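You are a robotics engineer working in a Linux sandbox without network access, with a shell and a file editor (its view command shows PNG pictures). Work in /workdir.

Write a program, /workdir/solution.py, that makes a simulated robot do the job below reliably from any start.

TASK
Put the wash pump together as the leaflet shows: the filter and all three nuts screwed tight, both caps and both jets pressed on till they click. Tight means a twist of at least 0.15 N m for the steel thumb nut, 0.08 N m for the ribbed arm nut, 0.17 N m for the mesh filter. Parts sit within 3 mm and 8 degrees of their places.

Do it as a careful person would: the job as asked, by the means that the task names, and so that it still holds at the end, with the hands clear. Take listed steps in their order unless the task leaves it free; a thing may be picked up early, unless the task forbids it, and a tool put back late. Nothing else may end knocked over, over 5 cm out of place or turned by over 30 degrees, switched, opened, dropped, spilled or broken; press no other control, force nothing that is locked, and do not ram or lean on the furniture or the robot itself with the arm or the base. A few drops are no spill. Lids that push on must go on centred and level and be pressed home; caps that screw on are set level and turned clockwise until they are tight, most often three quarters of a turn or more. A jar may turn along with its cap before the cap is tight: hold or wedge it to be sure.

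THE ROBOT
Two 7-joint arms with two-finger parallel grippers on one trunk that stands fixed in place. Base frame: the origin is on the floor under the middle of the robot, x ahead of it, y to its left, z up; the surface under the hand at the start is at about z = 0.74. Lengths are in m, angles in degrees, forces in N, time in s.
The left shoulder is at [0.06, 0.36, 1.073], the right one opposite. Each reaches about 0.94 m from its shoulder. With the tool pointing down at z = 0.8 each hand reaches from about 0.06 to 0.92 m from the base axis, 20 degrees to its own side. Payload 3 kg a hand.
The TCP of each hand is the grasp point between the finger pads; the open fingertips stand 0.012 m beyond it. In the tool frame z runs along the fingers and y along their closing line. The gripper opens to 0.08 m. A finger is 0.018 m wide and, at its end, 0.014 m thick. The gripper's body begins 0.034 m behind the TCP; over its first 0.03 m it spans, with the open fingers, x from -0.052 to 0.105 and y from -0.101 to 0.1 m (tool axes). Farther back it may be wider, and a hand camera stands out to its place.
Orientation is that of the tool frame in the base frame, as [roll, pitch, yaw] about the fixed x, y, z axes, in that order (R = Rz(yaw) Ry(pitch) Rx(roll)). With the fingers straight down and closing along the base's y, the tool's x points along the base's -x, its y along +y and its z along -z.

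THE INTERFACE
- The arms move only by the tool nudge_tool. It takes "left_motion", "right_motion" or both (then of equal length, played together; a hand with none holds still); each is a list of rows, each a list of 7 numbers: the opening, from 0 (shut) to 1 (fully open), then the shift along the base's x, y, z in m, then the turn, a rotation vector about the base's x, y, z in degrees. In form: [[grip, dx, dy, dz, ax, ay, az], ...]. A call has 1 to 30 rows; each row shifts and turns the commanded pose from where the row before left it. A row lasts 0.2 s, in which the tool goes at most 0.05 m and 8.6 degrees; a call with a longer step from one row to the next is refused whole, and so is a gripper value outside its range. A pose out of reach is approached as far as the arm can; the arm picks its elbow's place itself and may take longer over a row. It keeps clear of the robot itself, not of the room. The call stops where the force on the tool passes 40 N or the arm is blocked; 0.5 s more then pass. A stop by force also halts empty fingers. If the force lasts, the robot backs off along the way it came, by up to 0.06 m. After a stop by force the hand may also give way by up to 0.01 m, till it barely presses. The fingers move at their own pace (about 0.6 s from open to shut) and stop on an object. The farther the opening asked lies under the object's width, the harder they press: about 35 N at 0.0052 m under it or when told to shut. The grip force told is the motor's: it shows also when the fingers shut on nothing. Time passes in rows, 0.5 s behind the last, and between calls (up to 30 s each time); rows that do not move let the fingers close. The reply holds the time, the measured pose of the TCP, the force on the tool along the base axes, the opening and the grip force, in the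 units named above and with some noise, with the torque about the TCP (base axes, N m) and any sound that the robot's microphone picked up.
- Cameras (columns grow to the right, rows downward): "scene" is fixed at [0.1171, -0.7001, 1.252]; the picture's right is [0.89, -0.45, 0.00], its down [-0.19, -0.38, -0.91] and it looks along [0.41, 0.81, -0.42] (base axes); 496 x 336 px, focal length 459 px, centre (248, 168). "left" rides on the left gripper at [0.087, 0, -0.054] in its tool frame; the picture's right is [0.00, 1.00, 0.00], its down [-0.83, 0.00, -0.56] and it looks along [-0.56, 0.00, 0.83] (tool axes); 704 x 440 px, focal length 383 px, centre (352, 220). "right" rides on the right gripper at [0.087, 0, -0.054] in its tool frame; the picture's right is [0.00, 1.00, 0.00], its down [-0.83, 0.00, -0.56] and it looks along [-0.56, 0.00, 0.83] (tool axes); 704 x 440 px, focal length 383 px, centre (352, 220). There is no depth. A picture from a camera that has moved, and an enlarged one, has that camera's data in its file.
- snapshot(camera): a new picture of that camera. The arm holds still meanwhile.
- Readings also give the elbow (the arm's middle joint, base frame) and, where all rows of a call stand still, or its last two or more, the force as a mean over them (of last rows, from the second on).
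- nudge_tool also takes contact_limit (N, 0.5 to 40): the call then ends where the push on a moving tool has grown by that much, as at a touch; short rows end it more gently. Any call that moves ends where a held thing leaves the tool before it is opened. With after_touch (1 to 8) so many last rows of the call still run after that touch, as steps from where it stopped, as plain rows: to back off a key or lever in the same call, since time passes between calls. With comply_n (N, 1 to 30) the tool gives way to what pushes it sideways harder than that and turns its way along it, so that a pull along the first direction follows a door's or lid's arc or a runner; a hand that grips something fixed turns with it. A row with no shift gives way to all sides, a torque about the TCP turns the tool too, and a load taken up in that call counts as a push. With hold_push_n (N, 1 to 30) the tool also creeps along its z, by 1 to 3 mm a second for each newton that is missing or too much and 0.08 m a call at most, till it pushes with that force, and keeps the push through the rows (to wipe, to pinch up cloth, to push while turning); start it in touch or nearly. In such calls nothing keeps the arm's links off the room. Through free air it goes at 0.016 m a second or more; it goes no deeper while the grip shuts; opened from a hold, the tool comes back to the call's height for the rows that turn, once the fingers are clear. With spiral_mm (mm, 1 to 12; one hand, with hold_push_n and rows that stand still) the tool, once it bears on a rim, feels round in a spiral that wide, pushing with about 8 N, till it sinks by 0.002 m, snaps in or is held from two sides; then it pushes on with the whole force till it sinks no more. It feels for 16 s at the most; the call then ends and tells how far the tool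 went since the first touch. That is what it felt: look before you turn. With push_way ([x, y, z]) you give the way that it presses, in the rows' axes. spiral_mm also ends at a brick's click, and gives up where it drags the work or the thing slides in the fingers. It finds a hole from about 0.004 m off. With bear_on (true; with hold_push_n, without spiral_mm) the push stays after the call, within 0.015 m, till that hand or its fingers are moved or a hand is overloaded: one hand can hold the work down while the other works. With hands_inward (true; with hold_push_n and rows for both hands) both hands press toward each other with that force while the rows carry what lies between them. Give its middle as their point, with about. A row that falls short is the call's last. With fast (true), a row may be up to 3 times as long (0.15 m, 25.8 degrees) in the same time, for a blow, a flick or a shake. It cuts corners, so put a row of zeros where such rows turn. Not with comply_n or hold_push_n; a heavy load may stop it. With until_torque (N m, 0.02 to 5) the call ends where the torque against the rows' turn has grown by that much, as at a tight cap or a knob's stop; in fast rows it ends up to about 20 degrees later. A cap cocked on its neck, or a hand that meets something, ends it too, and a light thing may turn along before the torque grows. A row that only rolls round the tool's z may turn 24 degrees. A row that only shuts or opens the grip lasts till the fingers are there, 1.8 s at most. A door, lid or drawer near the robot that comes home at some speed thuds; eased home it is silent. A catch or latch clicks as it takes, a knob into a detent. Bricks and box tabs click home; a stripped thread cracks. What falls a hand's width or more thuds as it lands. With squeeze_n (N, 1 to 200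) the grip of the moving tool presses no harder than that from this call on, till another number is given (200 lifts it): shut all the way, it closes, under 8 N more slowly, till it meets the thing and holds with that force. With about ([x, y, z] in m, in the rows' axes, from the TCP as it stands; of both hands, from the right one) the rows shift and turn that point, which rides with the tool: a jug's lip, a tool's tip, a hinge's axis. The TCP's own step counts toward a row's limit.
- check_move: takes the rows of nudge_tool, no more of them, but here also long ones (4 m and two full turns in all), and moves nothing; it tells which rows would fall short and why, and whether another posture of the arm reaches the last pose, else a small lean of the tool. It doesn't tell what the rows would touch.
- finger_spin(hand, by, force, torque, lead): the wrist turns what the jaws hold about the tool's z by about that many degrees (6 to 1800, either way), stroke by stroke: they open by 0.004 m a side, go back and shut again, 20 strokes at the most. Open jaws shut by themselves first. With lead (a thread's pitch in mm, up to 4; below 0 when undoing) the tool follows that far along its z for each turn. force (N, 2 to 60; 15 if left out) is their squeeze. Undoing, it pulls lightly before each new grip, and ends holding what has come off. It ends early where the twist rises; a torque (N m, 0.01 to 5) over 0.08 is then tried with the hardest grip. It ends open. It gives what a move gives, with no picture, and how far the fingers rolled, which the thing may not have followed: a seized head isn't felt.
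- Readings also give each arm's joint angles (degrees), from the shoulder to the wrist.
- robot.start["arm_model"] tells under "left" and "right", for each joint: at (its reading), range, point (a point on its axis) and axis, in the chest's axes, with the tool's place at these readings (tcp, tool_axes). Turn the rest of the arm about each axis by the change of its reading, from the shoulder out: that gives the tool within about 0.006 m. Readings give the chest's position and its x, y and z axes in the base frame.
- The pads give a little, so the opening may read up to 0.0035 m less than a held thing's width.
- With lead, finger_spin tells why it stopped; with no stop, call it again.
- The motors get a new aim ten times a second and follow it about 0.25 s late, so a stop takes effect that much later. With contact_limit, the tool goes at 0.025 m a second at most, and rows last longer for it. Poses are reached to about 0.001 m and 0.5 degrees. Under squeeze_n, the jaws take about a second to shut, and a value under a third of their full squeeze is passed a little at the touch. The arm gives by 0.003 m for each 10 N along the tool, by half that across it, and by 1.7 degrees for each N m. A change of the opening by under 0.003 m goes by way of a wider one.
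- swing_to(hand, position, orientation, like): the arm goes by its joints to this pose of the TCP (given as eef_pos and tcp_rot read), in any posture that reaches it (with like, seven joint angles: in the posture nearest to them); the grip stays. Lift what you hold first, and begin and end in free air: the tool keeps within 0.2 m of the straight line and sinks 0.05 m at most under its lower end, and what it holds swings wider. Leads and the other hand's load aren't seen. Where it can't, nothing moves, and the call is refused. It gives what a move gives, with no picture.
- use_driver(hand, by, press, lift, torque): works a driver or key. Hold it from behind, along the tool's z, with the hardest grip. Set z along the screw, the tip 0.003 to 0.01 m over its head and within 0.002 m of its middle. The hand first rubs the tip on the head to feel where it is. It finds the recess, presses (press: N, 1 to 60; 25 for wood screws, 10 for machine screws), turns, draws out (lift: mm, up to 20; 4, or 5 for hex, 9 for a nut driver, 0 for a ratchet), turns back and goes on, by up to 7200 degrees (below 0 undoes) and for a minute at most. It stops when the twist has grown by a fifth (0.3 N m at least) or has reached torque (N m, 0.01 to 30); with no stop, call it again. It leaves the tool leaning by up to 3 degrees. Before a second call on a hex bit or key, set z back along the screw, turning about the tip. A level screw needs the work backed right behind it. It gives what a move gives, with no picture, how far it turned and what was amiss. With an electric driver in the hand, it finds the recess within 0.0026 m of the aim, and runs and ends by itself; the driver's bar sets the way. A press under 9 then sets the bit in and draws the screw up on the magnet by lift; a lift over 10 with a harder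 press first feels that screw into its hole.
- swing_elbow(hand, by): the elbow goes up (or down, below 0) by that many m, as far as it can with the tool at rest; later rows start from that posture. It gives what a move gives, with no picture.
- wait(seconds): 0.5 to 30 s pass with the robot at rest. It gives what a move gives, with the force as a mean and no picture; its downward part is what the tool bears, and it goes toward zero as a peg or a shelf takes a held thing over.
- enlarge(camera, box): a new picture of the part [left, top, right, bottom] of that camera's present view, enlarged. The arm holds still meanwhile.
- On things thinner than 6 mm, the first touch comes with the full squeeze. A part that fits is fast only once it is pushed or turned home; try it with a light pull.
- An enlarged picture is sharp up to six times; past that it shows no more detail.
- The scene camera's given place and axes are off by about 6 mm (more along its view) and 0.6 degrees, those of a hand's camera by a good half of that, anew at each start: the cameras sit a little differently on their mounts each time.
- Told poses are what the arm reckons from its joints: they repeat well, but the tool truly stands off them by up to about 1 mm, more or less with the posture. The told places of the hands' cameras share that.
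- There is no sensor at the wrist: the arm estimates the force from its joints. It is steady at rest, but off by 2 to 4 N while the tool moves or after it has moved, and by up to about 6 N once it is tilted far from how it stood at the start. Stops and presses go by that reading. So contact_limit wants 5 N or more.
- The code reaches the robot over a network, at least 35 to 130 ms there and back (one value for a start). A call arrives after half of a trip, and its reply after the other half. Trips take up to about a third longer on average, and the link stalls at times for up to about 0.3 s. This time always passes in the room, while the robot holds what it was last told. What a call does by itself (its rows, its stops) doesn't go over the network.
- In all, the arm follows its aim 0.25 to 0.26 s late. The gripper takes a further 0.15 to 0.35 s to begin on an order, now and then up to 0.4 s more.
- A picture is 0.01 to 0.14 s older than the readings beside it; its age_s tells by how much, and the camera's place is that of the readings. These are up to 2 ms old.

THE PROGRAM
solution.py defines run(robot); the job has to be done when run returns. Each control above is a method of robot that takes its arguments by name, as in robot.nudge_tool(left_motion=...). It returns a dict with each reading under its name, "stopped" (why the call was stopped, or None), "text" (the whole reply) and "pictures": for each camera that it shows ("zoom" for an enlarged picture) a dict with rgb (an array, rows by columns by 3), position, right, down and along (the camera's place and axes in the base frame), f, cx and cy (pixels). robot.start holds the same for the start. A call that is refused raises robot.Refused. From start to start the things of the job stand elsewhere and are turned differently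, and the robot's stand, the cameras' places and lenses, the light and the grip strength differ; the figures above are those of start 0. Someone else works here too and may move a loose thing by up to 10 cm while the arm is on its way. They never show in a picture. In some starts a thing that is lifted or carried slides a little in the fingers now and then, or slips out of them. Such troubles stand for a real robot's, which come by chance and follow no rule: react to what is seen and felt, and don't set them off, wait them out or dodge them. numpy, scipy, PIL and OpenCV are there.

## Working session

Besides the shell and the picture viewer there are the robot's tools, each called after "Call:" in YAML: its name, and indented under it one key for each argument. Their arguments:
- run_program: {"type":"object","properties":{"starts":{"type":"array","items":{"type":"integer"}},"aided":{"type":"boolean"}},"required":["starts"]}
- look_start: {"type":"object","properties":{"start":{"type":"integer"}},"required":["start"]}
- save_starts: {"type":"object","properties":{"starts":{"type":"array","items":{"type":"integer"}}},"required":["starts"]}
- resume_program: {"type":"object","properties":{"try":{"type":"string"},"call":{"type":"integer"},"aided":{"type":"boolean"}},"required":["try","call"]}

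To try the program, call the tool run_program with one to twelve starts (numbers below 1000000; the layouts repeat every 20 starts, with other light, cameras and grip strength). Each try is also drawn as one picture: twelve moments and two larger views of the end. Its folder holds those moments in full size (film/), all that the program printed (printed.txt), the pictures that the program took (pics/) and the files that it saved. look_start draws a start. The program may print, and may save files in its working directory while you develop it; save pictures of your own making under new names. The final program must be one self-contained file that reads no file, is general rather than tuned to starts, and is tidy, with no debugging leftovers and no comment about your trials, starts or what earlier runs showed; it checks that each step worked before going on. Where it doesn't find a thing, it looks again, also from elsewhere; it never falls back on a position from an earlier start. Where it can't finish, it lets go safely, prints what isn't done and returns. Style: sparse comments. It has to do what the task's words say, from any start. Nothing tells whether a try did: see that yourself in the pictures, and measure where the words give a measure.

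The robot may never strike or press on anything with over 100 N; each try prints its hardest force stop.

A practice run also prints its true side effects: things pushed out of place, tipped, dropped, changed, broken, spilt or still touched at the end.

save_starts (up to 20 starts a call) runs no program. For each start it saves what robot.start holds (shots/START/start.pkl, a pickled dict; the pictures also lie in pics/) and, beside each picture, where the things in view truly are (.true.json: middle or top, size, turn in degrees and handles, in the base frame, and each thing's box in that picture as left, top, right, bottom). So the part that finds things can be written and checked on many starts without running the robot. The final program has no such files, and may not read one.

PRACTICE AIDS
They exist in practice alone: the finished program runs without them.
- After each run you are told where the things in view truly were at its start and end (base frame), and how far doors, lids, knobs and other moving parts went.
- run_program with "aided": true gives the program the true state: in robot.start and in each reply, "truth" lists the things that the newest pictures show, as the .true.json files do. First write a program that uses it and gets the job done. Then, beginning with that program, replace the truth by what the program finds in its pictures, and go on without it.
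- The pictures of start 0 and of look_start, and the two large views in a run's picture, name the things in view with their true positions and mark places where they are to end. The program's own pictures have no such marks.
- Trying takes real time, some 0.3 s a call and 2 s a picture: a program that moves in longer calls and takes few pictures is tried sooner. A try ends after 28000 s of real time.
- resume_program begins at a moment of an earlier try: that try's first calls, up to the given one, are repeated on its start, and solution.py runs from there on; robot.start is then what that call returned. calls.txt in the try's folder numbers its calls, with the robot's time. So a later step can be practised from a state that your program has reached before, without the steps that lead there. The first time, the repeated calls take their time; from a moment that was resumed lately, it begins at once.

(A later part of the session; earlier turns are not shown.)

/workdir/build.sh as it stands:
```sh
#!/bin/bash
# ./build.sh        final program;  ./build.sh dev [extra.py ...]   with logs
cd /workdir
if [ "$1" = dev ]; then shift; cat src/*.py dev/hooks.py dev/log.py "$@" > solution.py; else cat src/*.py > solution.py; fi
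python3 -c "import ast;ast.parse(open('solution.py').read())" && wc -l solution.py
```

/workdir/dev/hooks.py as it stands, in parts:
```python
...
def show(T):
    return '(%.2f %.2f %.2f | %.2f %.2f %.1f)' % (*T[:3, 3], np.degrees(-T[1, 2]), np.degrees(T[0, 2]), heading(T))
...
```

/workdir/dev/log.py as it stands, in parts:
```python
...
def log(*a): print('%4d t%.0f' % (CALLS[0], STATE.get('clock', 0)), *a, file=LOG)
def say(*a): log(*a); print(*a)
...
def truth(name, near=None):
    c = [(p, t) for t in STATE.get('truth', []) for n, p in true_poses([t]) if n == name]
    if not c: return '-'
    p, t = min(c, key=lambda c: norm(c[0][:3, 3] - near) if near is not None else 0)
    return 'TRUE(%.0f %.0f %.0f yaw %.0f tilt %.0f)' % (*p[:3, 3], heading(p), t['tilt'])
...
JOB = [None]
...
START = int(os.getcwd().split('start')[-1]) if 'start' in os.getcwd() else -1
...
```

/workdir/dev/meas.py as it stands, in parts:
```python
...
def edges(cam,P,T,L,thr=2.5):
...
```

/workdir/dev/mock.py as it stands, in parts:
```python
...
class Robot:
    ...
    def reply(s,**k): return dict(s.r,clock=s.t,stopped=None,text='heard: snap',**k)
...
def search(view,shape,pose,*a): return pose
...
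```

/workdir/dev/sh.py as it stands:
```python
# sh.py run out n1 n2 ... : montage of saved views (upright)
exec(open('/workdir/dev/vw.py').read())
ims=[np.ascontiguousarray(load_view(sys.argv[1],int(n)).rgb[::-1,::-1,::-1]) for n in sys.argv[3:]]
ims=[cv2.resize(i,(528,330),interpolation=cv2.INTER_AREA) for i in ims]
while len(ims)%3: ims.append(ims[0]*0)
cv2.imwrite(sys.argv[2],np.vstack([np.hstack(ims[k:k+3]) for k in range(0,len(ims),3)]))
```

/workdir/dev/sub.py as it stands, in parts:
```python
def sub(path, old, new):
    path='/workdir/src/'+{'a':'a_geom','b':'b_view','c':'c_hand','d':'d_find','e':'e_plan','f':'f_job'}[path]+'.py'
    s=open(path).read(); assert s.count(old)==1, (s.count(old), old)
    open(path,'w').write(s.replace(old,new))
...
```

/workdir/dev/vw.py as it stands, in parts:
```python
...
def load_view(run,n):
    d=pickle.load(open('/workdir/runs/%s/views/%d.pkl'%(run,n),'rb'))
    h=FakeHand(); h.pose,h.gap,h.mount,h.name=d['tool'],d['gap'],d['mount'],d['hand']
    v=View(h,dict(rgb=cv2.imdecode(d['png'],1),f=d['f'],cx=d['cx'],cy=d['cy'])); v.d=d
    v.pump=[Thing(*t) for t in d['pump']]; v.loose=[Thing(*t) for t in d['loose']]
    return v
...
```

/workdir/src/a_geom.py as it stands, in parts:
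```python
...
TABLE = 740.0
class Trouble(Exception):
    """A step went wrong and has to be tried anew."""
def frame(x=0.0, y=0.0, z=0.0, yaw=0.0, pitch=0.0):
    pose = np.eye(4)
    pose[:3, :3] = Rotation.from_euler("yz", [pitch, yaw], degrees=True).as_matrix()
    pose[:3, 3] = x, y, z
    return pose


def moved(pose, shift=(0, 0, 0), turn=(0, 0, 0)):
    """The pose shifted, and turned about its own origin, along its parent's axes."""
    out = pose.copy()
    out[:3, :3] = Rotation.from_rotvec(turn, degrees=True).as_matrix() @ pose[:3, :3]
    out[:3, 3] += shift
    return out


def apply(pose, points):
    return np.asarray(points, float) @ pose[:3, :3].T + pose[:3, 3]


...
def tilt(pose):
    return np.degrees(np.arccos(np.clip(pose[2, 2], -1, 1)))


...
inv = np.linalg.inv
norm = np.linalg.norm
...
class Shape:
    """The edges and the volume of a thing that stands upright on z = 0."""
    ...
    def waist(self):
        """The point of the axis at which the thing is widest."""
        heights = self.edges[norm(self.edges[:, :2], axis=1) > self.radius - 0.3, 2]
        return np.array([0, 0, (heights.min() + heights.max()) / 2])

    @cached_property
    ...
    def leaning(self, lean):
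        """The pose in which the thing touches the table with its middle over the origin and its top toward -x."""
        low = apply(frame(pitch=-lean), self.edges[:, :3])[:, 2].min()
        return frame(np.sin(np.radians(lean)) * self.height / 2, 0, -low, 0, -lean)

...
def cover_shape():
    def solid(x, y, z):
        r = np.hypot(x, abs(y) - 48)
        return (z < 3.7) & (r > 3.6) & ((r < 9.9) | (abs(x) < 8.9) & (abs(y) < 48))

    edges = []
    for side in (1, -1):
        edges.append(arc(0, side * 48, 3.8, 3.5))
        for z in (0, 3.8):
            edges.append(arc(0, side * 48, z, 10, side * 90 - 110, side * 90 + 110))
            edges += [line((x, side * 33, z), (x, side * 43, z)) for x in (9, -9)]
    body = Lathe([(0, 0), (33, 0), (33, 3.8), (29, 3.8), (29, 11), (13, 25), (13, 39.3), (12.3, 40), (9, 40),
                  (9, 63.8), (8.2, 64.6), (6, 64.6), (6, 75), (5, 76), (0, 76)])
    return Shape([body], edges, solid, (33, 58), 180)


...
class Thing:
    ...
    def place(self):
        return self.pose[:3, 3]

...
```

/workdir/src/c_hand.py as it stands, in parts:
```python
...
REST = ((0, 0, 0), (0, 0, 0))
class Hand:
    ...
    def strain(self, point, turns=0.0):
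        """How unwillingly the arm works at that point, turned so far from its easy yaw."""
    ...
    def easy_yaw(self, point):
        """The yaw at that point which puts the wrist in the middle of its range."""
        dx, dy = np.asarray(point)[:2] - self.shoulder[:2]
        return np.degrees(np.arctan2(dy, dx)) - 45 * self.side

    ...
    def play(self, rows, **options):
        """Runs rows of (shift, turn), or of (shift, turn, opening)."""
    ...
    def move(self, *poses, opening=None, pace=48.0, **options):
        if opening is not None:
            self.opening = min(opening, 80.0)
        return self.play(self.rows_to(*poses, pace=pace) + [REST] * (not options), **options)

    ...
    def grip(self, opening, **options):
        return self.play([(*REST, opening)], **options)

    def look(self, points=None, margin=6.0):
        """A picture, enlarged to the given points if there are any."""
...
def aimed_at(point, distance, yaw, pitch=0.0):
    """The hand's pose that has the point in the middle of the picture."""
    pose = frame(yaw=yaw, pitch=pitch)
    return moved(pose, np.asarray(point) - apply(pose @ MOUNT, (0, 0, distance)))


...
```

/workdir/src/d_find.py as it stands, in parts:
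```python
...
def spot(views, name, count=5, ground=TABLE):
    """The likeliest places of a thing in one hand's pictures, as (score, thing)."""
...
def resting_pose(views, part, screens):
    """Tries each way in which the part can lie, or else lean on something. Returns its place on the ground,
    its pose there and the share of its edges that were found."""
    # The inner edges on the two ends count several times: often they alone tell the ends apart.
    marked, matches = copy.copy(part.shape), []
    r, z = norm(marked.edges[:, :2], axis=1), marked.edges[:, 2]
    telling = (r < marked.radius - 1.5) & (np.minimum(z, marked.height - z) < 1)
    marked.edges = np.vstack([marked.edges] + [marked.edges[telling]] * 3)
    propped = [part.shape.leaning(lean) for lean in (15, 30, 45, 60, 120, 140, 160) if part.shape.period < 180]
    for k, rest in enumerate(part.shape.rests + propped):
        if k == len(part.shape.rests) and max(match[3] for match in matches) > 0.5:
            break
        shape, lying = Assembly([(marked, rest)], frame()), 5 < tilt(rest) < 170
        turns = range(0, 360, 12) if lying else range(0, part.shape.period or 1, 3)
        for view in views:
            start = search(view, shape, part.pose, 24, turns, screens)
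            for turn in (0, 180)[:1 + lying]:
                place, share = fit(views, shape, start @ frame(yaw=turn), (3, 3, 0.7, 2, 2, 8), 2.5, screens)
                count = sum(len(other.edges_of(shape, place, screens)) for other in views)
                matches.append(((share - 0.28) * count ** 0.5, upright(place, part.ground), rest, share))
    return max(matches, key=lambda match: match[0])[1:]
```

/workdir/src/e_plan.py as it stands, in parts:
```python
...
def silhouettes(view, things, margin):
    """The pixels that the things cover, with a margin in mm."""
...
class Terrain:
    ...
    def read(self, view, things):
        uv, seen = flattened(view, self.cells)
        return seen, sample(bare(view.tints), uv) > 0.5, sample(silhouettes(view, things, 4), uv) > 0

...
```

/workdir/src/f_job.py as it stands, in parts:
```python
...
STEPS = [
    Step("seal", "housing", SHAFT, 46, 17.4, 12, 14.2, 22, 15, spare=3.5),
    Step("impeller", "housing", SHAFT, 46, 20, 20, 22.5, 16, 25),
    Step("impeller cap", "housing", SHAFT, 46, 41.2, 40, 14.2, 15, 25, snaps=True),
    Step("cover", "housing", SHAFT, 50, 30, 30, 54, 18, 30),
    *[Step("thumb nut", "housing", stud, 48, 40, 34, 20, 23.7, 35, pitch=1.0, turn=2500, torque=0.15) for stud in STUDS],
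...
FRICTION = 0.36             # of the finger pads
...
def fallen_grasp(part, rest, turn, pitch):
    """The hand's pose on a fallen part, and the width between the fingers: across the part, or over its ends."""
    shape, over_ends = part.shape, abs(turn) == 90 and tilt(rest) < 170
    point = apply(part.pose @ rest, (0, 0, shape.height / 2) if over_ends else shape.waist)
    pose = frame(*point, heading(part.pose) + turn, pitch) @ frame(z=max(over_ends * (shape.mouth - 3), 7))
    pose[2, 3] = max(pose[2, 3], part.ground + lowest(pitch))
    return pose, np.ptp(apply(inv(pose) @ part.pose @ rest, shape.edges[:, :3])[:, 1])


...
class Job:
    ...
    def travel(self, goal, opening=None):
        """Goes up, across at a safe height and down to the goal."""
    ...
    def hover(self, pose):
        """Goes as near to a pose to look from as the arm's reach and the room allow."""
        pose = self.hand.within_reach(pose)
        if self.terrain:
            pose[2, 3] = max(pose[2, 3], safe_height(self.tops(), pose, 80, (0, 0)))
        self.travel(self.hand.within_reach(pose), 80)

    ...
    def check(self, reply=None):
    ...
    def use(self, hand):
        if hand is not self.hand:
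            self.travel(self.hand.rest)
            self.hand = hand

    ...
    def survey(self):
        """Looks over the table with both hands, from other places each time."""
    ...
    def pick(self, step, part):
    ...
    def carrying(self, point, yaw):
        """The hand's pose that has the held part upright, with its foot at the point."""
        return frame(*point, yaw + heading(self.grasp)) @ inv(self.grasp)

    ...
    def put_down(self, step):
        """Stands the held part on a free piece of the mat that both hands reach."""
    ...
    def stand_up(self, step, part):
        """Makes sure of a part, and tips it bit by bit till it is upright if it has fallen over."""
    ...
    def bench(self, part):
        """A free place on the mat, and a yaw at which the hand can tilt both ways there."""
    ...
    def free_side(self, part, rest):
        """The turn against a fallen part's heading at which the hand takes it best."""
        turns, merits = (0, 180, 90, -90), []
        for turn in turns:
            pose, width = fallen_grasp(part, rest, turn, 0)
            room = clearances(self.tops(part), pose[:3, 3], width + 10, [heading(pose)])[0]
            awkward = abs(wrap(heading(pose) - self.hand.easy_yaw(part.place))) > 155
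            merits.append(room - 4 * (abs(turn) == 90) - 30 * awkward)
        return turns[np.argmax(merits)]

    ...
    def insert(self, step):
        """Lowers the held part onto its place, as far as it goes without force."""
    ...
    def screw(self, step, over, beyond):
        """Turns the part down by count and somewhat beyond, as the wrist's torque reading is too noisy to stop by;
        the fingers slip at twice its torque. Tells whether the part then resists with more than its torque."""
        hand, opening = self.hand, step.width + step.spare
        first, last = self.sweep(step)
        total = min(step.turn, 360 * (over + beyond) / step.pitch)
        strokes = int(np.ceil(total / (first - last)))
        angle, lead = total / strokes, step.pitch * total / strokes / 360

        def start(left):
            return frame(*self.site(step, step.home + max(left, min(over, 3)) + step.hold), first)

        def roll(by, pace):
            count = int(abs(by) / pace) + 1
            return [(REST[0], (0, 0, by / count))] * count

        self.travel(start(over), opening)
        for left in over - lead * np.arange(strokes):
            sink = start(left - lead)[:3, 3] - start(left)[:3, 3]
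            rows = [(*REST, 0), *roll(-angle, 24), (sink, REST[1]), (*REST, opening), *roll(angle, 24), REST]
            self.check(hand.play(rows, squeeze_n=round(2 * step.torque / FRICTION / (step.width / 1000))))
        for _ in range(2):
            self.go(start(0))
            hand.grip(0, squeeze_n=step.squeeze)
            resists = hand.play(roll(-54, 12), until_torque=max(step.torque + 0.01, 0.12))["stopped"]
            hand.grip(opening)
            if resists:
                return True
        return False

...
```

```bash
cd /workdir && sed -n 795,900p runs/046_start1043/log.txt | cut -c1-420 | sed -n '14,16p;28,110p'; sed -n 490,500p runs/046_start1043/calls.txt | cut -c1-400; ls runs/046_start1045/views | sort -n | tr '\n' ' '; sed -n 266,330p runs/046_start1045/log.txt | cut -c1-200
```

```text
 496 t813     l nudge 18 {'squeeze_n': 15} (518.60 36.70 855.60 | -0.30 -0.05 9.9) gap 35.7/0 [-1.0, -0.5, -2.2] [-0.15, -0.21, -0.25]  
 497 t816     l nudge 18 {'squeeze_n': 15} (517.10 36.30 855.10 | 0.26 0.18 -127.4) gap 29.3/16 [-1.9, 0.2, -1.3] [0.07, -0.1, -0.12] stopped in row 9 (left hand): the force on the tool passed its limit at 40 N (the readings 
 497 t816   ! screw Trouble('the hand met something')
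 511 t834     fit#292 v158 housing (516.21 17.62 739.41 | 0.09 0.20 -93.1) 0.75  -
 511 t834     fit#293 v156 housing (850.38 -176.70 736.26 | -0.29 0.27 -178.9) 0.20  -
 511 t834 find_parts 
 511 t834   found jet (263.75 -149.99 740.00 | -0.00 0.00 0.0)
 511 t834   found jet (313.75 53.53 740.00 | -0.00 0.00 0.0)
 512 t842     r nudge 7  (379.10 -500.20 1059.70 | -0.20 0.10 0.1) gap 80.2/0 [-1.4, 0.3, 0.9] [-0.05, -0.32, 0.09]  
 512 t842 inspect arm nut
 513 t845     l nudge 12  (517.50 52.40 900.30 | 0.02 -0.10 11.3) gap 35.0/0 [-1.5, 0.0, -0.4] [-0.16, -0.23, 0.0]  
 514 t845     fit#294 v159 housing (516.11 17.64 739.54 | 0.47 0.13 -93.1) 0.61  -
 514 t845     fit#295 v159 spray arm (518.40 52.16 819.31 | -0.02 -0.04 86.6) 0.82  -
 515 t845     fit#296 v160 arm nut (518.45 52.25 835.68 | 0.31 0.28 26.7) 0.64  -
 515 t845     fit#297 v160 arm nut (518.43 52.25 835.71 | 0.29 0.27 26.7) 0.63  -
 515 t845     fit#298 v160 arm nut (518.42 52.24 835.74 | 0.23 0.32 26.7) 0.65  -
 515 t845     fit#299 v160 arm nut (518.08 52.28 838.82 | 0.27 0.06 26.7) 0.27  -
 515 t845     fit#300 v160 arm nut (518.36 52.23 841.64 | 0.01 0.13 26.7) 0.19  -
 515 t845     fit#301 v160 arm nut (518.07 52.24 846.48 | -0.01 0.02 26.7) 0.13  -
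 515 t845   over -0.10
 515 t845 screw arm nut  
 516 t847     l nudge 3  (517.60 52.80 852.30 | 0.02 -0.10 11.3) gap 35.0/0 [-0.4, -0.6, 0.1] [0.03, 0.12, -0.06]  
 517 t852     l nudge 16 {'squeeze_n': 15} (518.00 52.70 852.50 | 0.10 -0.49 11.2) gap 35.7/0 [-0.5, -0.7, -0.6] [0.05, -0.19, -0.21]  
 518 t857     l nudge 16 {'squeeze_n': 15} (518.00 52.70 852.00 | -0.04 -0.31 11.1) gap 35.7/0 [-0.6, -1.1, -0.1] [0.24, -0.07, 0.04]  
 519 t862     l nudge 16 {'squeeze_n': 15} (517.90 52.50 852.30 | -0.18 -0.14 11.2) gap 35.3/0 [-1.1, -0.3, -1.0] [-0.13, -0.21, -0.15]  
 520 t862     l nudge 2  (518.10 52.80 852.30 | -0.18 -0.14 11.0) gap 35.3/0 [-1.2, -0.3, -1.2] [-0.19, -0.28, -0.15]  
 521 t864     l nudge 1 {'squeeze_n': 21} (518.20 52.30 852.60 | -0.28 -0.16 11.0) gap 29.3/18 [-1.9, -2.7, -0.9] [-0.13, -0.16, -0.18]  
 522 t865     l nudge 5 {'until_torque': 0.12} (518.30 52.70 852.80 | 0.05 -0.51 -6.0) gap 29.3/18 [0.6, 0.7, -1.5] [-0.07, -0.01, -0.12] stopped in row 3 (left hand): the torque grew by the amount asked; the commanded pose is n 
 523 t866     l nudge 1  (518.30 52.60 852.80 | 0.05 -0.51 -6.0) gap 35.3/0 [0.0, 0.3, -1.4] [-0.18, -0.08, -0.18]  
 523 t866   tight True -
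 523 t866 inspect arm nut
 524 t868     l nudge 3  (518.10 51.70 900.50 | 0.05 -0.51 -6.0) gap 35.3/0 [-0.9, 0.3, -0.7] [-0.16, -0.02, -0.22]  
 525 t868     l nudge 2  (517.90 53.20 900.60 | -0.18 0.22 -6.0) gap 35.3/0 [-1.1, 0.1, -1.8] [-0.12, -0.14, -0.1]  
 526 t868     fit#302 v161 housing (513.14 18.13 739.15 | 0.10 0.01 -95.7) 0.28  -
 526 t868     fit#303 v161 housing (504.37 19.99 739.96 | -0.05 -0.10 -110.0) 0.58  -
 526 t868     fit#304 v161 housing (504.30 20.02 739.88 | -0.01 -0.02 -110.0) 0.58  -
 526 t868     fit#305 v161 spray arm (518.47 54.59 820.26 | -0.02 0.01 72.2) 0.19  -
 526 t868     fit#306 v161 spray arm (516.34 52.39 819.39 | -0.03 -0.04 76.1) 0.86  -
 527 t868     fit#307 v162 arm nut (516.47 52.91 835.74 | -0.05 0.11 9.7) 0.67  -
 527 t868     fit#308 v162 arm nut (516.46 52.92 835.75 | -0.04 0.12 9.7) 0.67  -
 527 t868     fit#309 v162 arm nut (516.44 52.92 837.54 | -0.22 -0.02 9.7) 0.33  -
 527 t868     fit#310 v162 arm nut (516.38 52.93 841.95 | 0.09 -0.12 9.7) 0.19  -
 527 t868     fit#311 v162 arm nut (516.34 52.94 842.28 | 0.01 0.02 9.7) 0.20  -
 527 t868     fit#312 v162 arm nut (516.36 52.95 843.49 | -0.15 0.10 9.7) 0.16  -
 527 t868   over -0.43
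 527 t868 ok   arm nut l over -0.4 call 527 t868 real 1668
 527 t868 pick jet jet
 528 t874     l nudge 12  (313.60 53.40 886.00 | -0.34 -0.37 -95.2) gap 28.1/0 [-1.0, 0.4, -1.1] [-0.07, -0.02, -0.03]  
 529 t876     l nudge 1 {'contact_limit': 15} (313.80 53.30 856.90 | -0.10 0.01 -95.5) gap 28.1/0 [-1.1, -0.9, -1.3] [0.27, -0.23, 0.04]  
 530 t876     fit#313 v163 jet (313.97 54.54 739.55 | -0.02 -0.00 0.0) 0.81  -
 531 t878     l nudge 3  (313.70 54.10 785.00 | -0.11 -0.09 -95.0) gap 28.1/0 [0.0, 0.1, -1.0] [-0.13, -0.06, 0.04]  
 532 t878     fit#314 v164 jet (313.91 54.04 739.40 | -0.00 -0.00 0.0) 0.80  -
 533 t879     l nudge 1 {'contact_limit': 10} (313.90 53.70 754.30 | -0.11 -0.09 -95.0) gap 28.1/0 [-1.3, -0.3, 0.9] [0.08, -0.12, -0.07]  
 534 t879     fit#315 v165 jet (314.15 53.89 739.44 | -0.01 -0.00 0.0) 0.81  -
 535 t881     l nudge 1 {'squeeze_n': 35} (313.70 53.70 754.40 | -0.11 -0.09 -95.0) gap 14.8/31 [-1.0, -0.5, 0.9] [0.07, -0.09, -0.1]  
 536 t881     fit#316 v166 jet (-0.25 -0.12 -14.83 | -0.11 -0.10 95.0) 0.78 (313.63 53.93 739.57 | -0.20 0.02 -0.0) -
 536 t881   grasp (-0.25 -0.12 -14.96 | -0.10 0.10 95.0) seen (-0.25 -0.12 -14.83 | -0.11 -0.10 95.0)
 536 t881 insert jet
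 537 t882     l nudge 4  (313.80 54.10 872.70 | -0.11 -0.09 -95.0) gap 14.8/30 [0.0, 0.4, -0.9] [-0.19, -0.03, -0.29]  
 538 t884     l nudge 6  (536.50 132.10 891.80 | -0.22 -0.04 -105.9) gap 14.8/31 [-1.2, -0.8, -1.5] [0.02, -0.23, -0.05]  
 539 t884     fit#317 v167 housing (503.60 20.24 739.13 | 0.40 0.22 -110.7) 0.62  -
 539 t884     fit#318 v167 spray arm (516.42 52.64 819.73 | 0.06 -0.03 76.1) 0.80  -
 540 t886     l nudge 2  (536.00 131.60 866.80 | -0.12 -0.07 -105.4) gap 14.8/31 [-1.1, -1.1, -0.4] [0.15, -0.16, -0.19]  
 541 t886     fit#319 v168 housing (503.57 20.13 739.61 | -0.03 0.19 -110.5) 0.60  -
 541 t886     fit#320 v168 spray arm (516.35 52.69 819.90 | -0.11 0.01 76.2) 0.69  -
 541 t886 check_grasp
 542 t886     fit#321 v169 jet (-0.24 -0.13 -14.71 | -0.11 -0.14 95.0) 0.76 (535.96 131.84 852.09 | -0.23 0.08 -10.4) -
 542 t886     fit#322 v169 jet (-0.25 0.75 -15.69 | -0.11 -0.03 95.0) 0.14 (536.81 131.61 851.11 | -0.13 0.05 -10.4) -
 542 t886     fit#323 v169 jet (-0.25 -0.48 -19.42 | -0.11 -0.16 95.0) 0.23 (535.63 131.93 847.38 | -0.25 0.08 -10.4) -
 542 t886     fit#324 v169 jet (-0.25 -0.31 -12.06 | -0.10 -0.02 95.0) 0.35 (535.78 131.90 854.74 | -0.12 0.03 -10.4) -
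 542 t886   grasp (-0.25 -0.12 -14.96 | -0.10 0.10 95.0) seen (-0.25 -0.12 -14.83 | -0.11 -0.10 95.0)
 543 t887     l nudge 2  (536.00 131.40 854.70 | -0.22 -0.04 -105.4) gap 14.8/31 [-1.1, 1.6, 0.0] [-0.16, -0.12, -0.09]  
 544 t889     l nudge 6 {'contact_limit': 6} (536.40 131.70 845.20 | -0.12 -0.07 -105.4) gap 14.8/31 [-1.1, 1.8, 4.6] [0.01, -0.2, 0.09]  
 544 t889   depth 10.3
 544 t889 press
 545 t890     l nudge 3  (536.20 131.80 842.50 | -0.12 -0.07 -105.4) gap 14.8/31 [0.0, 2.8, 0.4] [-0.15, -0.25, 0.1]  
 546 t891     l nudge 3  (535.90 131.90 841.70 | -0.12 -0.07 -105.4) gap 14.8/32 [-0.1, 1.6, 0.4] [-0.3, -0.14, 0.03]  
 547 t892     l nudge 3  (536.40 132.10 840.70 | -0.22 -0.04 -105.4) gap 14.8/31 [0.6, 3.0, 2.1] [-0.13, -0.15, 0.03]  ['heard: snap']
 548 t893     l nudge 1  (536.30 132.10 841.10 | -0.22 -0.04 -105.4) gap 14.8/31 [0.8, 2.5, 0.8] [-0.07, -0.12, 0.01]  
 548 t893   clicked True
 549 t894     l nudge 1  (535.70 131.30 839.90 | -0.22 -0.04 -105.4) gap 22.0/0 [0.1, -0.3, -0.6] [-0.1, -0.11, 0.03]  
 549 t894 inspect jet
490 782.8 s nudge_tool
491 787.7 s nudge_tool
492 793.0 s nudge_tool
493 798.0 s nudge_tool
494 802.9 s nudge_tool
495 807.9 s nudge_tool
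496 813.2 s nudge_tool
497 816.1 s nudge_tool
498 817.9 s nudge_tool
499 822.4 s nudge_tool
500 822.4 s snapshot
1.pkl 2.pkl 3.pkl 4.pkl 5.pkl 6.pkl 7.pkl 8.pkl 9.pkl 10.pkl 11.pkl 12.pkl 13.pkl 14.pkl 15.pkl 16.pkl 17.pkl 18.pkl 19.pkl 20.pkl 21.pkl 22.pkl 23.pkl 24.pkl 25.pkl 26.pkl 27.pkl 28.pkl 29.pkl 30.pkl 31.pkl 32.pkl 33.pkl 34.pkl 35.pkl 36.pkl 37.pkl 38.pkl 39.pkl 40.pkl 41.pkl 42.pkl 43.pkl 44.pkl 45.pkl 46.pkl 47.pkl 48.pkl 49.pkl 50.pkl 51.pkl 52.pkl 53.pkl 54.pkl 55.pkl 56.pkl 57.pkl 58.pkl 59.pkl 60.pkl 61.pkl 62.pkl 63.pkl 64.pkl 65.pkl 66.pkl 67.pkl 68.pkl 69.pkl 70.pkl 71.pkl 72.pkl 73.pkl 74.pkl 75.pkl 76.pkl 77.pkl 78.pkl 79.pkl 80.pkl 81.pkl 82.pkl 83.pkl 84.pkl 85.pkl 86.pkl 87.pkl 88.pkl 89.pkl 90.pkl 91.pkl 92.pkl 93.pkl 94.pkl 95.pkl 96.pkl 97.pkl 98.pkl 99.pkl 100.pkl 101.pkl 102.pkl 103.pkl 104.pkl 105.pkl 106.pkl 107.pkl 108.pkl 109.pkl 110.pkl 111.pkl 112.pkl 113.pkl 114.pkl 115.pkl 116.pkl 117.pkl 118.pkl 119.pkl 120.pkl 121.pkl 122.pkl 123.pkl 124.pkl 125.pkl 126.pkl 127.pkl 128.pkl 129.pkl 130.pkl 131.pkl 132.pkl 133.pkl  140 t196     r nudge 5  (374.00 -161.80 1068.40 | -9.29 19.35 25.1) gap 80.0/0 [1.4, 0.2, -0.2] [-0.18, 0.16, 0.04]  
 141 t196     fit#126 v50 housing (568.01 -21.81 739.83 | -0.12 0.05 -91.6) 0.76  -
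 141 t196     fit#127 v50 housing (799.87 59.67 738.23 | 0.07 0.13 0.7) 0.16  -
 141 t196     fit#128 v53 housing (568.32 -21.38 740.81 | 0.24 -0.04 -91.9) 0.68  -
 141 t196     fit#129 v53 housing (606.47 -113.36 743.95 | -0.44 -0.25 177.2) 0.16  -
 141 t196 find_parts 
 141 t196   found thumb nut (428.75 -311.27 740.00 | -0.00 0.00 0.0)
 141 t196   found thumb nut (650.00 -306.27 740.00 | -0.00 0.00 0.0)
 141 t196   found strainer (581.25 -276.27 740.00 | -0.00 0.00 0.0)
 141 t196   found thrust ring (488.75 235.58 740.00 | -0.00 0.00 0.0)
 141 t196   found filter (361.25 -266.27 740.00 | -0.00 0.00 0.0)
 141 t196   found valve cap (662.50 -160.02 740.00 | -0.00 0.00 0.0)
 141 t196   found arm nut (410.00 103.08 740.00 | -0.00 0.00 0.0)
 141 t196   found spray arm (385.00 -82.52 740.00 | -0.00 0.00 148.0)
 141 t196   found jet (533.75 -147.52 740.00 | -0.00 0.00 0.0)
 141 t196   found jet (601.25 -167.52 740.00 | -0.00 0.00 0.0)
 141 t196   found valve (565.00 104.98 740.00 | -0.00 0.00 0.0)
 141 t196   found cover (622.50 190.58 740.00 | -0.00 0.00 140.0)
 141 t196 stand_up cover cover
 142 t212     r nudge 9  (380.40 -500.50 1059.60 | 0.00 -0.10 0.1) gap 80.0/0 [-0.4, -0.8, 0.3] [-0.06, -0.01, 0.01]  
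 142 t212 locate cover
 143 t218     l nudge 24  (660.60 189.40 878.10 | 0.19 -0.31 178.3) gap 79.6/0 [-0.1, 1.0, -1.0] [-0.38, 0.03, 0.02]  
 145 t222     l nudge 16  (605.10 224.50 878.30 | -0.14 0.04 -61.7) gap 79.6/0 [-1.2, -0.1, -1.0] [-0.13, 0.05, 0.0]  
 147 t226     l nudge 16  (603.40 158.10 878.30 | -0.06 0.28 58.2) gap 79.6/0 [-1.1, 0.3, -1.2] [-0.17, 0.03, 0.14]  
 148 t226   resting v58 share 0.14
 148 t226   rest None (622.50 190.58 740.00 | -0.00 0.00 140.0) -
 148 t226   ! stand_up Trouble('the cover is not where it seemed to be')
 148 t226 survey
 149 t230     l nudge 6  (714.40 218.40 1068.70 | -9.14 19.22 24.9) gap 79.6/0 [-1.3, 1.6, -0.5] [-0.3, 0.05, 0.16]  
 151 t232     l nudge 5  (542.70 217.30 1067.60 | -9.12 19.33 25.0) gap 79.6/0 [-1.4, -0.3, -0.8] [0.09, 0.09, 0.17]  
 153 t234     l nudge 5  (374.40 217.90 1067.20 | -9.01 19.48 25.1) gap 79.6/0 [-0.5, 0.2, -1.1] [-0.12, 0.18, 0.03]  
 155 t236     l nudge 7  (379.60 499.80 1060.50 | -0.20 -0.10 0.1) gap 79.6/0 [-1.1, 1.1, -0.6] [-0.21, 0.03, 0.11]  
 156 t239     r nudge 11  (713.50 -218.10 1067.00 | 8.82 19.67 -25.2) gap 80.0/0 [-0.3, -1.3, -0.2] [-0.16, -0.01, 0.0]  
 158 t241     r nudge 5  (543.70 -217.40 1068.50 | 9.17 19.10 -25.1) gap 80.0/0 [0.2, -0.5, 1.4] [-0.21, 0.01, 0.13]  
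 160 t243     r nudge 5  (374.30 -218.40 1067.90 | 9.10 19.44 -25.1) gap 80.0/0 [0.4, -0.4, 0.1] [-0.21, 0.05, 0.09]  
 161 t243     fit#130 v60 housing (568.91 -23.35 739.76 | -0.47 0.08 -91.8) 0.77  -
 161 t243     fit#131 v60 housing (598.69 -99.91 741.76 | 0.14 -0.79 -179.5) 0.29  -
 161 t243     fit#132 v63 housing (568.86 -21.72 740.60 | 0.08 0.02 -91.9) 0.72  -
 161 t243     fit#133 v63 housing (597.35 -107.01 742.32 | -0.35 -0.76 177.1) 0.17  -
 161 t243 find_parts 
 161 t243   found thumb nut (428.75 -311.25 740.00 | -0.00 0.00 0.0)
 161 t243   found thumb nut (650.00 -306.25 740.00 | -0.00 0.00 0.0)
 161 t243   found strainer (582.50 -276.25 740.00 | -0.00 0.00 0.0)
 161 t243   found thrust ring (488.75 235.79 740.00 | -0.00 0.00 0.0)
 161 t243   found valve cap (663.75 -160.00 740.00 | -0.00 0.00 0.0)
 161 t243   found arm nut (410.00 102.04 740.00 | -0.00 0.00 0.0)
 161 t243   found filter (361.25 -266.25 740.00 | -0.00 0.00 0.0)
 161 t243   found spray arm (385.00 -82.50 740.00 | -0.00 0.00 148.0)
 161 t243   found jet (601.25 -167.50 740.00 | -0.00 0.00 0.0)
 161 t243   found jet (533.75 -147.50 740.00 | -0.00 0.00 0.0)
 161 t243   found valve (565.00 105.79 740.00 | -0.00 0.00 0.0)
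 161 t243 survey
 162 t259     r nudge 8  (701.10 -202.40 1068.90 | -0.08 21.56 0.2) gap 80.0/0 [0.7, -1.9, 0.2] [0.02, 0.05, -0.03]  
 164 t261     r nudge 5  (540.90 -199.90 1067.20 | -0.08 21.65 0.2) gap 80.0/0 [0.1, -1.1, 0.7] [-0.02, 0.06, 0.08]  
 166 t263     r nudge 5  (371.00 -199.60 1067.90 | 0.01 21.37 -0.3) gap 80.0/0 [1.1, -0.7, 0.0] [-0.04, 0.03, 0.03]  
 168 t266     r nudge 8  (380.10 -500.20 1060.40 | 0.10 0.30 0.2) gap 80.0/0 [-1.1, -0.5, 0.3] [-0.02, -0.02, 0.05]  
 169 t269     l nudge 11  (700.90 202.00 1066.50 | 0.42 21.65 0.2) gap 79.6/0 [-2.0, 0.6, -1.4] [-0.16, 0.29, 0.06]  
 171 t271     l nudge 5  (541.90 200.80 1069.10 | -0.14 21.37 0.1) gap 79.6/0 [0.1, 0.5, -1.7] [-0.07, 0.54, 0.12]  
 173 t272     l nudge 5  (370.50 199.90 1067.70 | -0.04 21.37 0.1) gap 79.6/0 [-0.7, 1.3, -1.2] [-0.1, 0.25, 0.04]  
 174 t272     fit#134 v66 housing (568.12 -21.60 740.35 | 0.13 0.09 -91.8) 0.70  -
 174 t272     fit#135 v66 housing (594.85 -113.23 738.32 | 0.22 -0.45 175.3) 0.19  -
 174 t272     fit#136 v69 housing (568.64 -22.73 739.26 | -0.30 0.04 -91.7) 0.78  -
 174 t272     fit#137 v69 housing (598.30 -96.19 741.92 | 0.63 0.31 -177.9) 0.29  -
 174 t272 find_parts 
 174 t272   found thumb nut (428.75 -310.77 740.00 | -0.00 0.00 0.0)
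```

```bash
cd /workdir && export OPENBLAS_NUM_THREADS=1 && python3 dev/sh.py 046_start1045 /tmp/m.png 50 51 52 56 57 58
```

```text
(no output)
```

View /tmp/m.png

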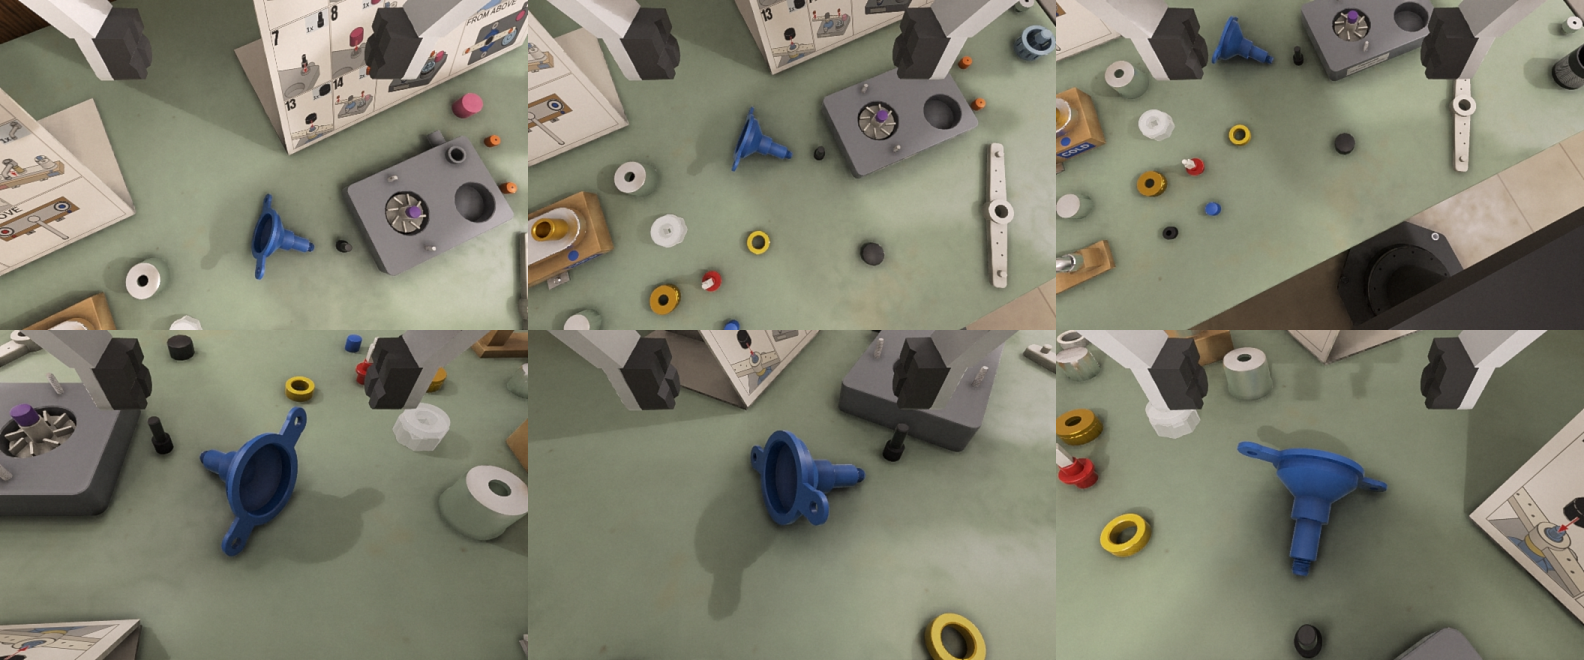

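```bash
cd /workdir && export OPENBLAS_NUM_THREADS=1 && cp -r src src_bak_0825 && grep -n "find_parts\|found cover\|resting\|  rest " runs/046_start1045/log.txt | cut -c1-120 | head -50; cat > dev/cv1.py <<'EOF'
exec(open('/workdir/dev/vw.py').read())
run='046_start1045'
import re
groups=[]
for l in open('/workdir/runs/%s/log.txt'%run):
    pass
for first in (50,53,59,62,65,68,74,77):
    vs=[load_view(run,n) for n in range(first,first+3)]
    for v in vs: v.masked=silhouettes(v,v.pump,1)
    print(first,vs[0].hand.name,[(round(s,3),np.round(p.place[:2]).tolist()) for s,p in spot(vs,'cover',3)])
EOF
python3 dev/cv1.py; cat dev/res.py dev/y4.py dev/y3.py; cat dev/sub.py
```

```text
109:  41 t61 find_parts 
120:  41 t61   found cover (665.00 236.71 740.00 | -0.00 0.00 20.0)
271: 141 t196 find_parts 
283: 141 t196   found cover (622.50 190.58 740.00 | -0.00 0.00 140.0)
290: 148 t226   resting v58 share 0.14
291: 148 t226   rest None (622.50 190.58 740.00 | -0.00 0.00 140.0) -
305: 161 t243 find_parts 
329: 174 t272 find_parts 
341: 174 t272   found cover (622.50 186.85 740.00 | -0.00 0.00 136.0)
347: 180 t300   resting v73 share 0.14
348: 180 t300   rest None (622.50 186.85 740.00 | -0.00 0.00 136.0) -
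362: 193 t318 find_parts 
386: 206 t348 find_parts 
398: 206 t348   found cover (622.50 185.83 740.00 | -0.00 0.00 136.0)
406: 214 t377   resting v88 share 0.17
407: 214 t377   rest None (622.50 185.83 740.00 | -0.00 0.00 136.0) -
422: 228 t401 find_parts 
446: 241 t430 find_parts 
458: 241 t430   found cover (622.50 190.00 740.00 | -0.00 0.00 140.0)
465: 248 t460   resting v103 share 0.15
466: 248 t460   rest None (622.50 190.00 740.00 | -0.00 0.00 140.0) -
480: 261 t477 find_parts 
504: 274 t505 find_parts 
516: 274 t505   found cover (625.00 187.03 740.00 | -0.00 0.00 136.0)
522: 280 t532   resting v118 share 0.13
523: 280 t532   rest None (625.00 187.03 740.00 | -0.00 0.00 136.0) -
537: 293 t549 find_parts 
561: 306 t577 find_parts 
573: 306 t577   found cover (622.50 186.63 740.00 | -0.00 0.00 136.0)
581: 314 t606   resting v133 share 0.19
582: 314 t606   rest None (622.50 186.63 740.00 | -0.00 0.00 136.0) -
50 left [(0.094, [622.0, 191.0]), (0.041, [602.0, 163.0]), (0.029, [648.0, 168.0])]
53 right [(0.045, [610.0, 180.0]), (0.024, [580.0, 162.0]), (0.018, [645.0, 170.0])]
59 left [(0.098, [622.0, 191.0]), (0.045, [595.0, 173.0]), (0.034, [648.0, 168.0])]
62 right [(0.008, [585.0, -278.0]), (0.004, [745.0, -225.0]), (0.003, [742.0, -55.0])]
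65 right [(0.009, [585.0, -277.0]), (0.006, [748.0, -60.0]), (0.005, [742.0, -100.0])]
68 left [(0.102, [622.0, 187.0]), (0.048, [592.0, 172.0]), (0.034, [650.0, 169.0])]
74 left [(0.1, [620.0, 186.0]), (0.041, [648.0, 169.0]), (0.037, [605.0, 156.0])]
77 right [(0.031, [605.0, 184.0]), (0.021, [638.0, 179.0]), (0.02, [605.0, 149.0])]

# ======== restore a Job from a state file
def restore(robot, path):
    d = pickle.load(open(path, 'rb'))
    s = Job(robot); JOB[0] = s
    s.todo = STEPS[len(STEPS) - d['todo']:]
    s.pump = [Thing(*t) for t in d['pump']]; s.loose = [Thing(*t) for t in d['loose']]
    s.terrain = Terrain.__new__(Terrain); s.terrain.__dict__.update(d['terrain'])
    for h, m in zip(s.hands, d['mounts']):
        h.mount, h.calibrated = m, True; h.follow(True)
    s.hand = [h for h in s.hands if h.name == d['hand']][0]; s.stale = False
    return s

def run(robot):
    s = restore(robot, '/workdir/runs/044_start1027/state_234.pkl')
    part = [t for t in s.loose if t.name == 'thumb nut'][0]; part.pose = frame(360, 132, TABLE)
    s.hand = s.hands[0]; s.stale = True; s.surveys = 3
    s.todo = s.todo[:1]
    _find = Job.find_parts
    def find_parts(s, g):
        keep = s.todo; s.todo = STEPS[5:]; s.lost = s.lost or [part]; _find(s, g); s.todo = keep
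    Job.find_parts = find_parts
    _fetch = Job.fetch
    def fetch(s, step, first=[1]):
        if first and first.pop():
            for p in [t for t in s.loose if t.name == step.name]: s.stand_up(step, p)
        _fetch(s, step)
    Job.fetch = fetch
    s.run()

# ======== drop-on-deck experiment
def run(robot):
    s = Job(robot); JOB[0] = s
    try:
        s.survey()
        rng = np.random.default_rng(START)
        names = ['seal', 'impeller', 'impeller cap', 'thumb nut', 'valve', 'valve cap', 'filter', 'strainer', 'thrust ring', 'arm nut', 'jet', 'cover', 'spray arm']
        gone = []; spots = [tuple(p) for p in rng.permutation([(18, 35), (10, -42), (-78, 38), (-78, -38)])]
        for name in list(rng.permutation(names[:11]))[:6] + [names[11 + START % 2]]:
            step0 = next(t for t in STEPS if t.name == name); step = replace(step0, base='housing', site=(0, 900)); s.lost = []
            s.todo = [step] + [t for t in STEPS if t is not step0 and t not in gone]; s.mistaken = []
            try:
                if s.stale: s.survey()
                s.fresh = True
                part = [t for t in s.loose if t.name == name][0]
                s.use(min(s.hands, key=lambda h: h.strain(part.place))); h = s.hand
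                s.pick(step, part)
                at = spots.pop(0); spots.append(at)
                point = apply(s.pump[0].pose, (*at, 48 + rng.choice([25, 40, 55])))
                s.travel(s.carrying(point, h.easy_yaw(point)))
                h.move(h.aim @ frame(pitch=rng.choice([0, 25, 40]) * (name not in ('cover', 'spray arm')))); h.play([(*REST, step.width + 14), REST, REST, REST, REST])
                s.held = None; part.pose = frame(*point[:2], TABLE); s.loose.append(part); s.lost.append(part); s.stale = True
                s.hover(aimed_at(part.place, 330, h.yaw)); h.look()
                t = truth(name, part.place); c = [p for n, p in true_poses(STATE['truth']) if n == name]
                local = np.round((inv(s.pump[0].pose) @ min(c, key=lambda p: norm(p[:3, 3] - part.place)))[:3, 3]) if c else '?'
                log('DROPPED', name, local, t)
            except (Trouble, robot.Refused, IndexError) as e:
                say(name, 'not dropped:', e); s.stale = True
                if s.held: s.put_down(step)
                continue
            notes = []
            for attempt in range(3):
                try:
                    if s.held: s.put_down(step)
                    s.survey(); s.fresh = True
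                    parts = [t for t in s.loose if t.name == name]
                    if len(parts) < sum(t.name == name for t in s.todo): raise Trouble('unseen')
                    for p in parts: s.stand_up(step, p)
                    for p in [t for t in s.loose if t.name == name and t.ground > TABLE]:
                        s.use(max(s.hands, key=lambda h: s.pick_yaw(h, step, p)[1])); s.pick(step, p); s.put_down(step)
                    s.hover(aimed_at(part.place, 400, s.hand.easy_yaw(part.place))); s.hand.look()
                    notes.append('DONE'); break
                except (Trouble, robot.Refused) as e:
                    notes.append(str(e)[-28:]); s.stale = True
            else: gone.append(step0)
            say(name, local, t[-9:], notes, 'call', CALLS[0])
    except Exception:
        log(traceback.format_exc()); print(traceback.format_exc()[-400:])
def sub(path, old, new):
    path='/workdir/src/'+{'a':'a_geom','b':'b_view','c':'c_hand','d':'d_find','e':'e_plan','f':'f_job'}[path]+'.py'
    s=open(path).read(); assert s.count(old)==1, (s.count(old), old)
    open(path,'w').write(s.replace(old,new))
def method(name, new, path='f'):
    """replace a whole method"""
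    import re
    p='/workdir/src/'+{'a':'a_geom','b':'b_view','c':'c_hand','d':'d_find','e':'e_plan','f':'f_job'}[path]+'.py'
    s=open(p).read(); m=list(re.finditer(r'^    def %s\(.*?(?=^    def |^    # ---|^    @|^\S|\Z)'%name,s,re.S|re.M)); assert len(m)==1,(name,len(m))
    old=m[0].group(0); tail=old[len(old.rstrip('\n')):]
    open(p,'w').write(s.replace(old,(new.strip('\n')+tail) if new else ''))
```

```bash
cd /workdir && export OPENBLAS_NUM_THREADS=1 && python3 - <<'EOF'
import sys; sys.path.insert(0,'/workdir/dev')
from sub import *
sub('a','''    return Shape([body], edges, solid, (33, 58), 180)
''','''    shape = Shape([body], edges, solid, (33, 58), 180)
    # On its side it lies on its tip, its rim and one ear, and is taken by the spindle.
    shape.rests = [frame()] + [shape.leaning(110.8) @ frame(yaw=turn) for turn in (28.6, -28.6)]
    shape.waist = 9, 54
    return shape
''')
sub('a','''        """The point of the axis at which the thing is widest."""
        heights = self.edges[norm(self.edges[:, :2], axis=1) > self.radius - 0.3, 2]
        return np.array([0, 0, (heights.min() + heights.max()) / 2])
''','''        """The radius and the height at which the thing is widest."""
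        heights = self.edges[norm(self.edges[:, :2], axis=1) > self.radius - 0.3, 2]
        return self.radius, (heights.min() + heights.max()) / 2
''')
sub('f','''    point = apply(part.pose @ rest, (0, 0, shape.height / 2) if over_ends else shape.waist)
''','''    point = apply(part.pose @ rest, (0, 0, shape.height / 2 if over_ends else shape.waist[1]))
''')
sub('f','''    return pose, np.ptp(apply(inv(pose) @ part.pose @ rest, shape.edges[:, :3])[:, 1])
''','''    return pose, np.ptp(apply(inv(pose) @ part.pose @ rest, shape.edges[:, :3])[:, 1]) if over_ends else 2 * shape.waist[0]
''')
sub('f','''            merits.append(room - 4 * (abs(turn) == 90) - 30 * awkward)
''','''            merits.append(room - 4 * (abs(turn) == 90) - 30 * awkward - 60 * (width > 70))
''')
sub('d','''            start = search(view, shape, part.pose, 24, turns, screens)
''','''            start = search(view, shape, part.pose, max(24, 0.55 * marked.height), turns, screens)
''')
sub('f','''            self.check(hand.play(rows, squeeze_n=round(2 * step.torque / FRICTION / (step.width / 1000))))
''','''            reply = hand.play(rows, squeeze_n=round(2 * step.torque / FRICTION / (step.width / 1000)))
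            if reply["stopped"]:
                hand.grip(opening)
            self.check(reply)
''')
EOF
cat > dev/cv2.py <<'EOF'
exec(open('/workdir/dev/vw.py').read())
import time
run='046_start1045'
for last,at in ((58,(622.5,190.6,140)),(73,(622.5,186.9,136)),(88,(622.5,185.8,136)),(103,(622.5,190,140)),(118,(625,187,136)),(58,(595,173,20)),(73,(640,169,20))):
    vs=[load_view(run,n) for n in range(last-2,last+1)]
    part=Thing('cover',frame(at[0],at[1],TABLE,at[2]))
    t=time.time()
    pose,rest,share=resting_pose(vs,part,[t for t in vs[0].pump+vs[0].loose if t.name!='cover' and norm(t.place-part.place)<160])
    print(last,show(pose),round(tilt(rest)),np.round(rest[2,:2],2),round(share,2),'%.1fs'%(time.time()-t))
EOF
python3 dev/cv2.py; grep -n "def overlay" -A16 dev/hooks.py
```

```text
8:def overlay(view, shape, pose, screens=(), col=(255, 0, 0), im=None):
9-    im = view.rgb.copy() if im is None else im
10-    e = view.edges_of(shape, pose, screens)
11-    if len(e):
12-        for u, v in view.project(apply(pose, e[:, :3])):
13-            cv2.circle(im, (int(u * 16), int(v * 16)), 9, col, -1, cv2.LINE_AA, 4)
14-    return im
15-def fit(views, shape, pose, slack, reach=2.0, screens=()):
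16-    out, share = _fit(views, shape, pose, slack, reach, screens)
17-    if SAVE:
18-        name = ([k for k, s in SHAPES.items() if s is shape] + ['housing'])[0].replace(' ', '')
19-        _count[0] += 1
20-        im = np.ascontiguousarray(overlay(views[-1], shape, out, screens)[::-1, ::-1, ::-1])
21-        cv2.putText(im, '%.2f' % share, (3, 430), 0, 0.6, (0, 255, 255), 2)
22-        os.makedirs('fits', exist_ok=True); cv2.imwrite('fits/%03d_%s.jpg' % (_count[0], name), im)
23-    return out, share
24-def show(T):Traceback (most recent call last):
  File "/workdir/dev/cv2.py", line 1, in <module>
    exec(open('/workdir/dev/vw.py').read())
    ~~~~^^^^^^^^^^^^^^^^^^^^^^^^^^^^^^^^^^^
  File "<string>", line 3, in <module>
  File "<string>", line 8, in <module>
  File "/workdir/dev/cv2.py", line 1, in <module>
    exec(open('/workdir/dev/vw.py').read())
    ~~~~^^^^^^^^^^^^^^^^^^^^^^^^^^^^^^^^^^^
  File "<string>", line 3, in <module>
  File "<string>", line 270, in <module>
  File "<string>", line 222, in housing_shape
  File "<string>", line 87, in __init__
AttributeError: module 'cv2' has no attribute 'fillPoly' (consider renaming '/workdir/dev/cv2.py' if it has the same name as a library you intended to import)
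```

```bash
cd /workdir && export OPENBLAS_NUM_THREADS=1 && mv dev/cv2.py dev/cov2.py && rm -rf dev/__pycache__ && python3 dev/cov2.py
```

```text
58 (604.79 169.43 740.00 | -0.00 0.00 47.2) 111 [0.82 0.45] 0.72 5.6s
73 (604.83 169.52 740.00 | -0.00 0.00 47.3) 111 [0.82 0.45] 0.75 5.1s
88 (604.13 170.31 740.00 | -0.00 0.00 48.0) 111 [0.82 0.45] 0.59 5.2s
103 (605.40 170.00 740.00 | -0.00 0.00 47.3) 111 [0.82 0.45] 0.72 5.0s
118 (605.62 169.84 740.00 | -0.00 0.00 47.3) 111 [0.82 0.45] 0.75 4.9s
58 (604.79 169.43 740.00 | -0.00 0.00 47.2) 111 [0.82 0.45] 0.72 4.9s
73 (604.83 169.52 740.00 | -0.00 0.00 47.3) 111 [0.82 0.45] 0.75 4.7s
```

```bash
cd /workdir && export OPENBLAS_NUM_THREADS=1 && cat > dev/y6.py <<'EOF'

# ======== topple the cover and get it back
def run(robot):
    s = Job(robot); JOB[0] = s
    try:
        s.survey()
        rng = np.random.default_rng(START)
        step0 = STEPS[3]; step = replace(step0, base='housing', site=(0, 900)); name = 'cover'
        for k in range(4):
            s.lost = []; s.todo = [step] + [t for t in STEPS if t is not step0]; s.mistaken = []
            try:
                if s.stale: s.survey()
                s.fresh = True
                part = [t for t in s.loose if t.name == name][0]
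                s.use(min(s.hands, key=lambda h: h.strain(part.place))); h = s.hand
                s.pick(step, part)
                point = s.bench(part)[:3, 3] + [0, 0, rng.choice([45, 60, 75])]
                s.travel(s.carrying(point, h.easy_yaw(point) + rng.uniform(-70, 70)))
                h.move(h.aim @ frame(pitch=rng.choice([45, 55, 60]))); h.play([(*REST, step.width + 40), REST, REST, REST, REST])
                s.held = None; part.pose = frame(*point[:2], TABLE); s.loose.append(part); s.lost.append(part); s.stale = True
                h.move(moved(h.aim, (0, 0, 60)))
                s.hover(aimed_at(part.place, 330, h.yaw)); h.look()
                t = truth(name, part.place); log('DROPPED', name, t)
            except (Trouble, robot.Refused, IndexError) as e:
                say(name, 'not dropped:', e); s.stale = True
                if s.held: s.put_down(step)
                continue
            notes = []
            for attempt in range(3):
                try:
                    if s.held: s.put_down(step)
                    s.survey(); s.fresh = True
                    parts = [t for t in s.loose if t.name == name]
                    if not parts: s.mistaken = []; raise Trouble('unseen')
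                    for p in parts: s.stand_up(step, p)
                    notes.append('DONE'); break
                except (Trouble, robot.Refused) as e:
                    notes.append(str(e)[-28:]); s.stale = True
            say(name, t, notes, truth(name), 'call', CALLS[0])
            if 'DONE' not in notes: break
    except Exception:
        log(traceback.format_exc()); print(traceback.format_exc()[-400:])
EOF
./build.sh dev && python3 dev/mock.py 22 | tail -3; ./build.sh dev dev/y6.py; ls runs | tail -3
```

```text
1776 solution.py
The pump is put together.
3.244302272796631
1818 solution.py
046_start1045
046_start1046
046_start1047
```

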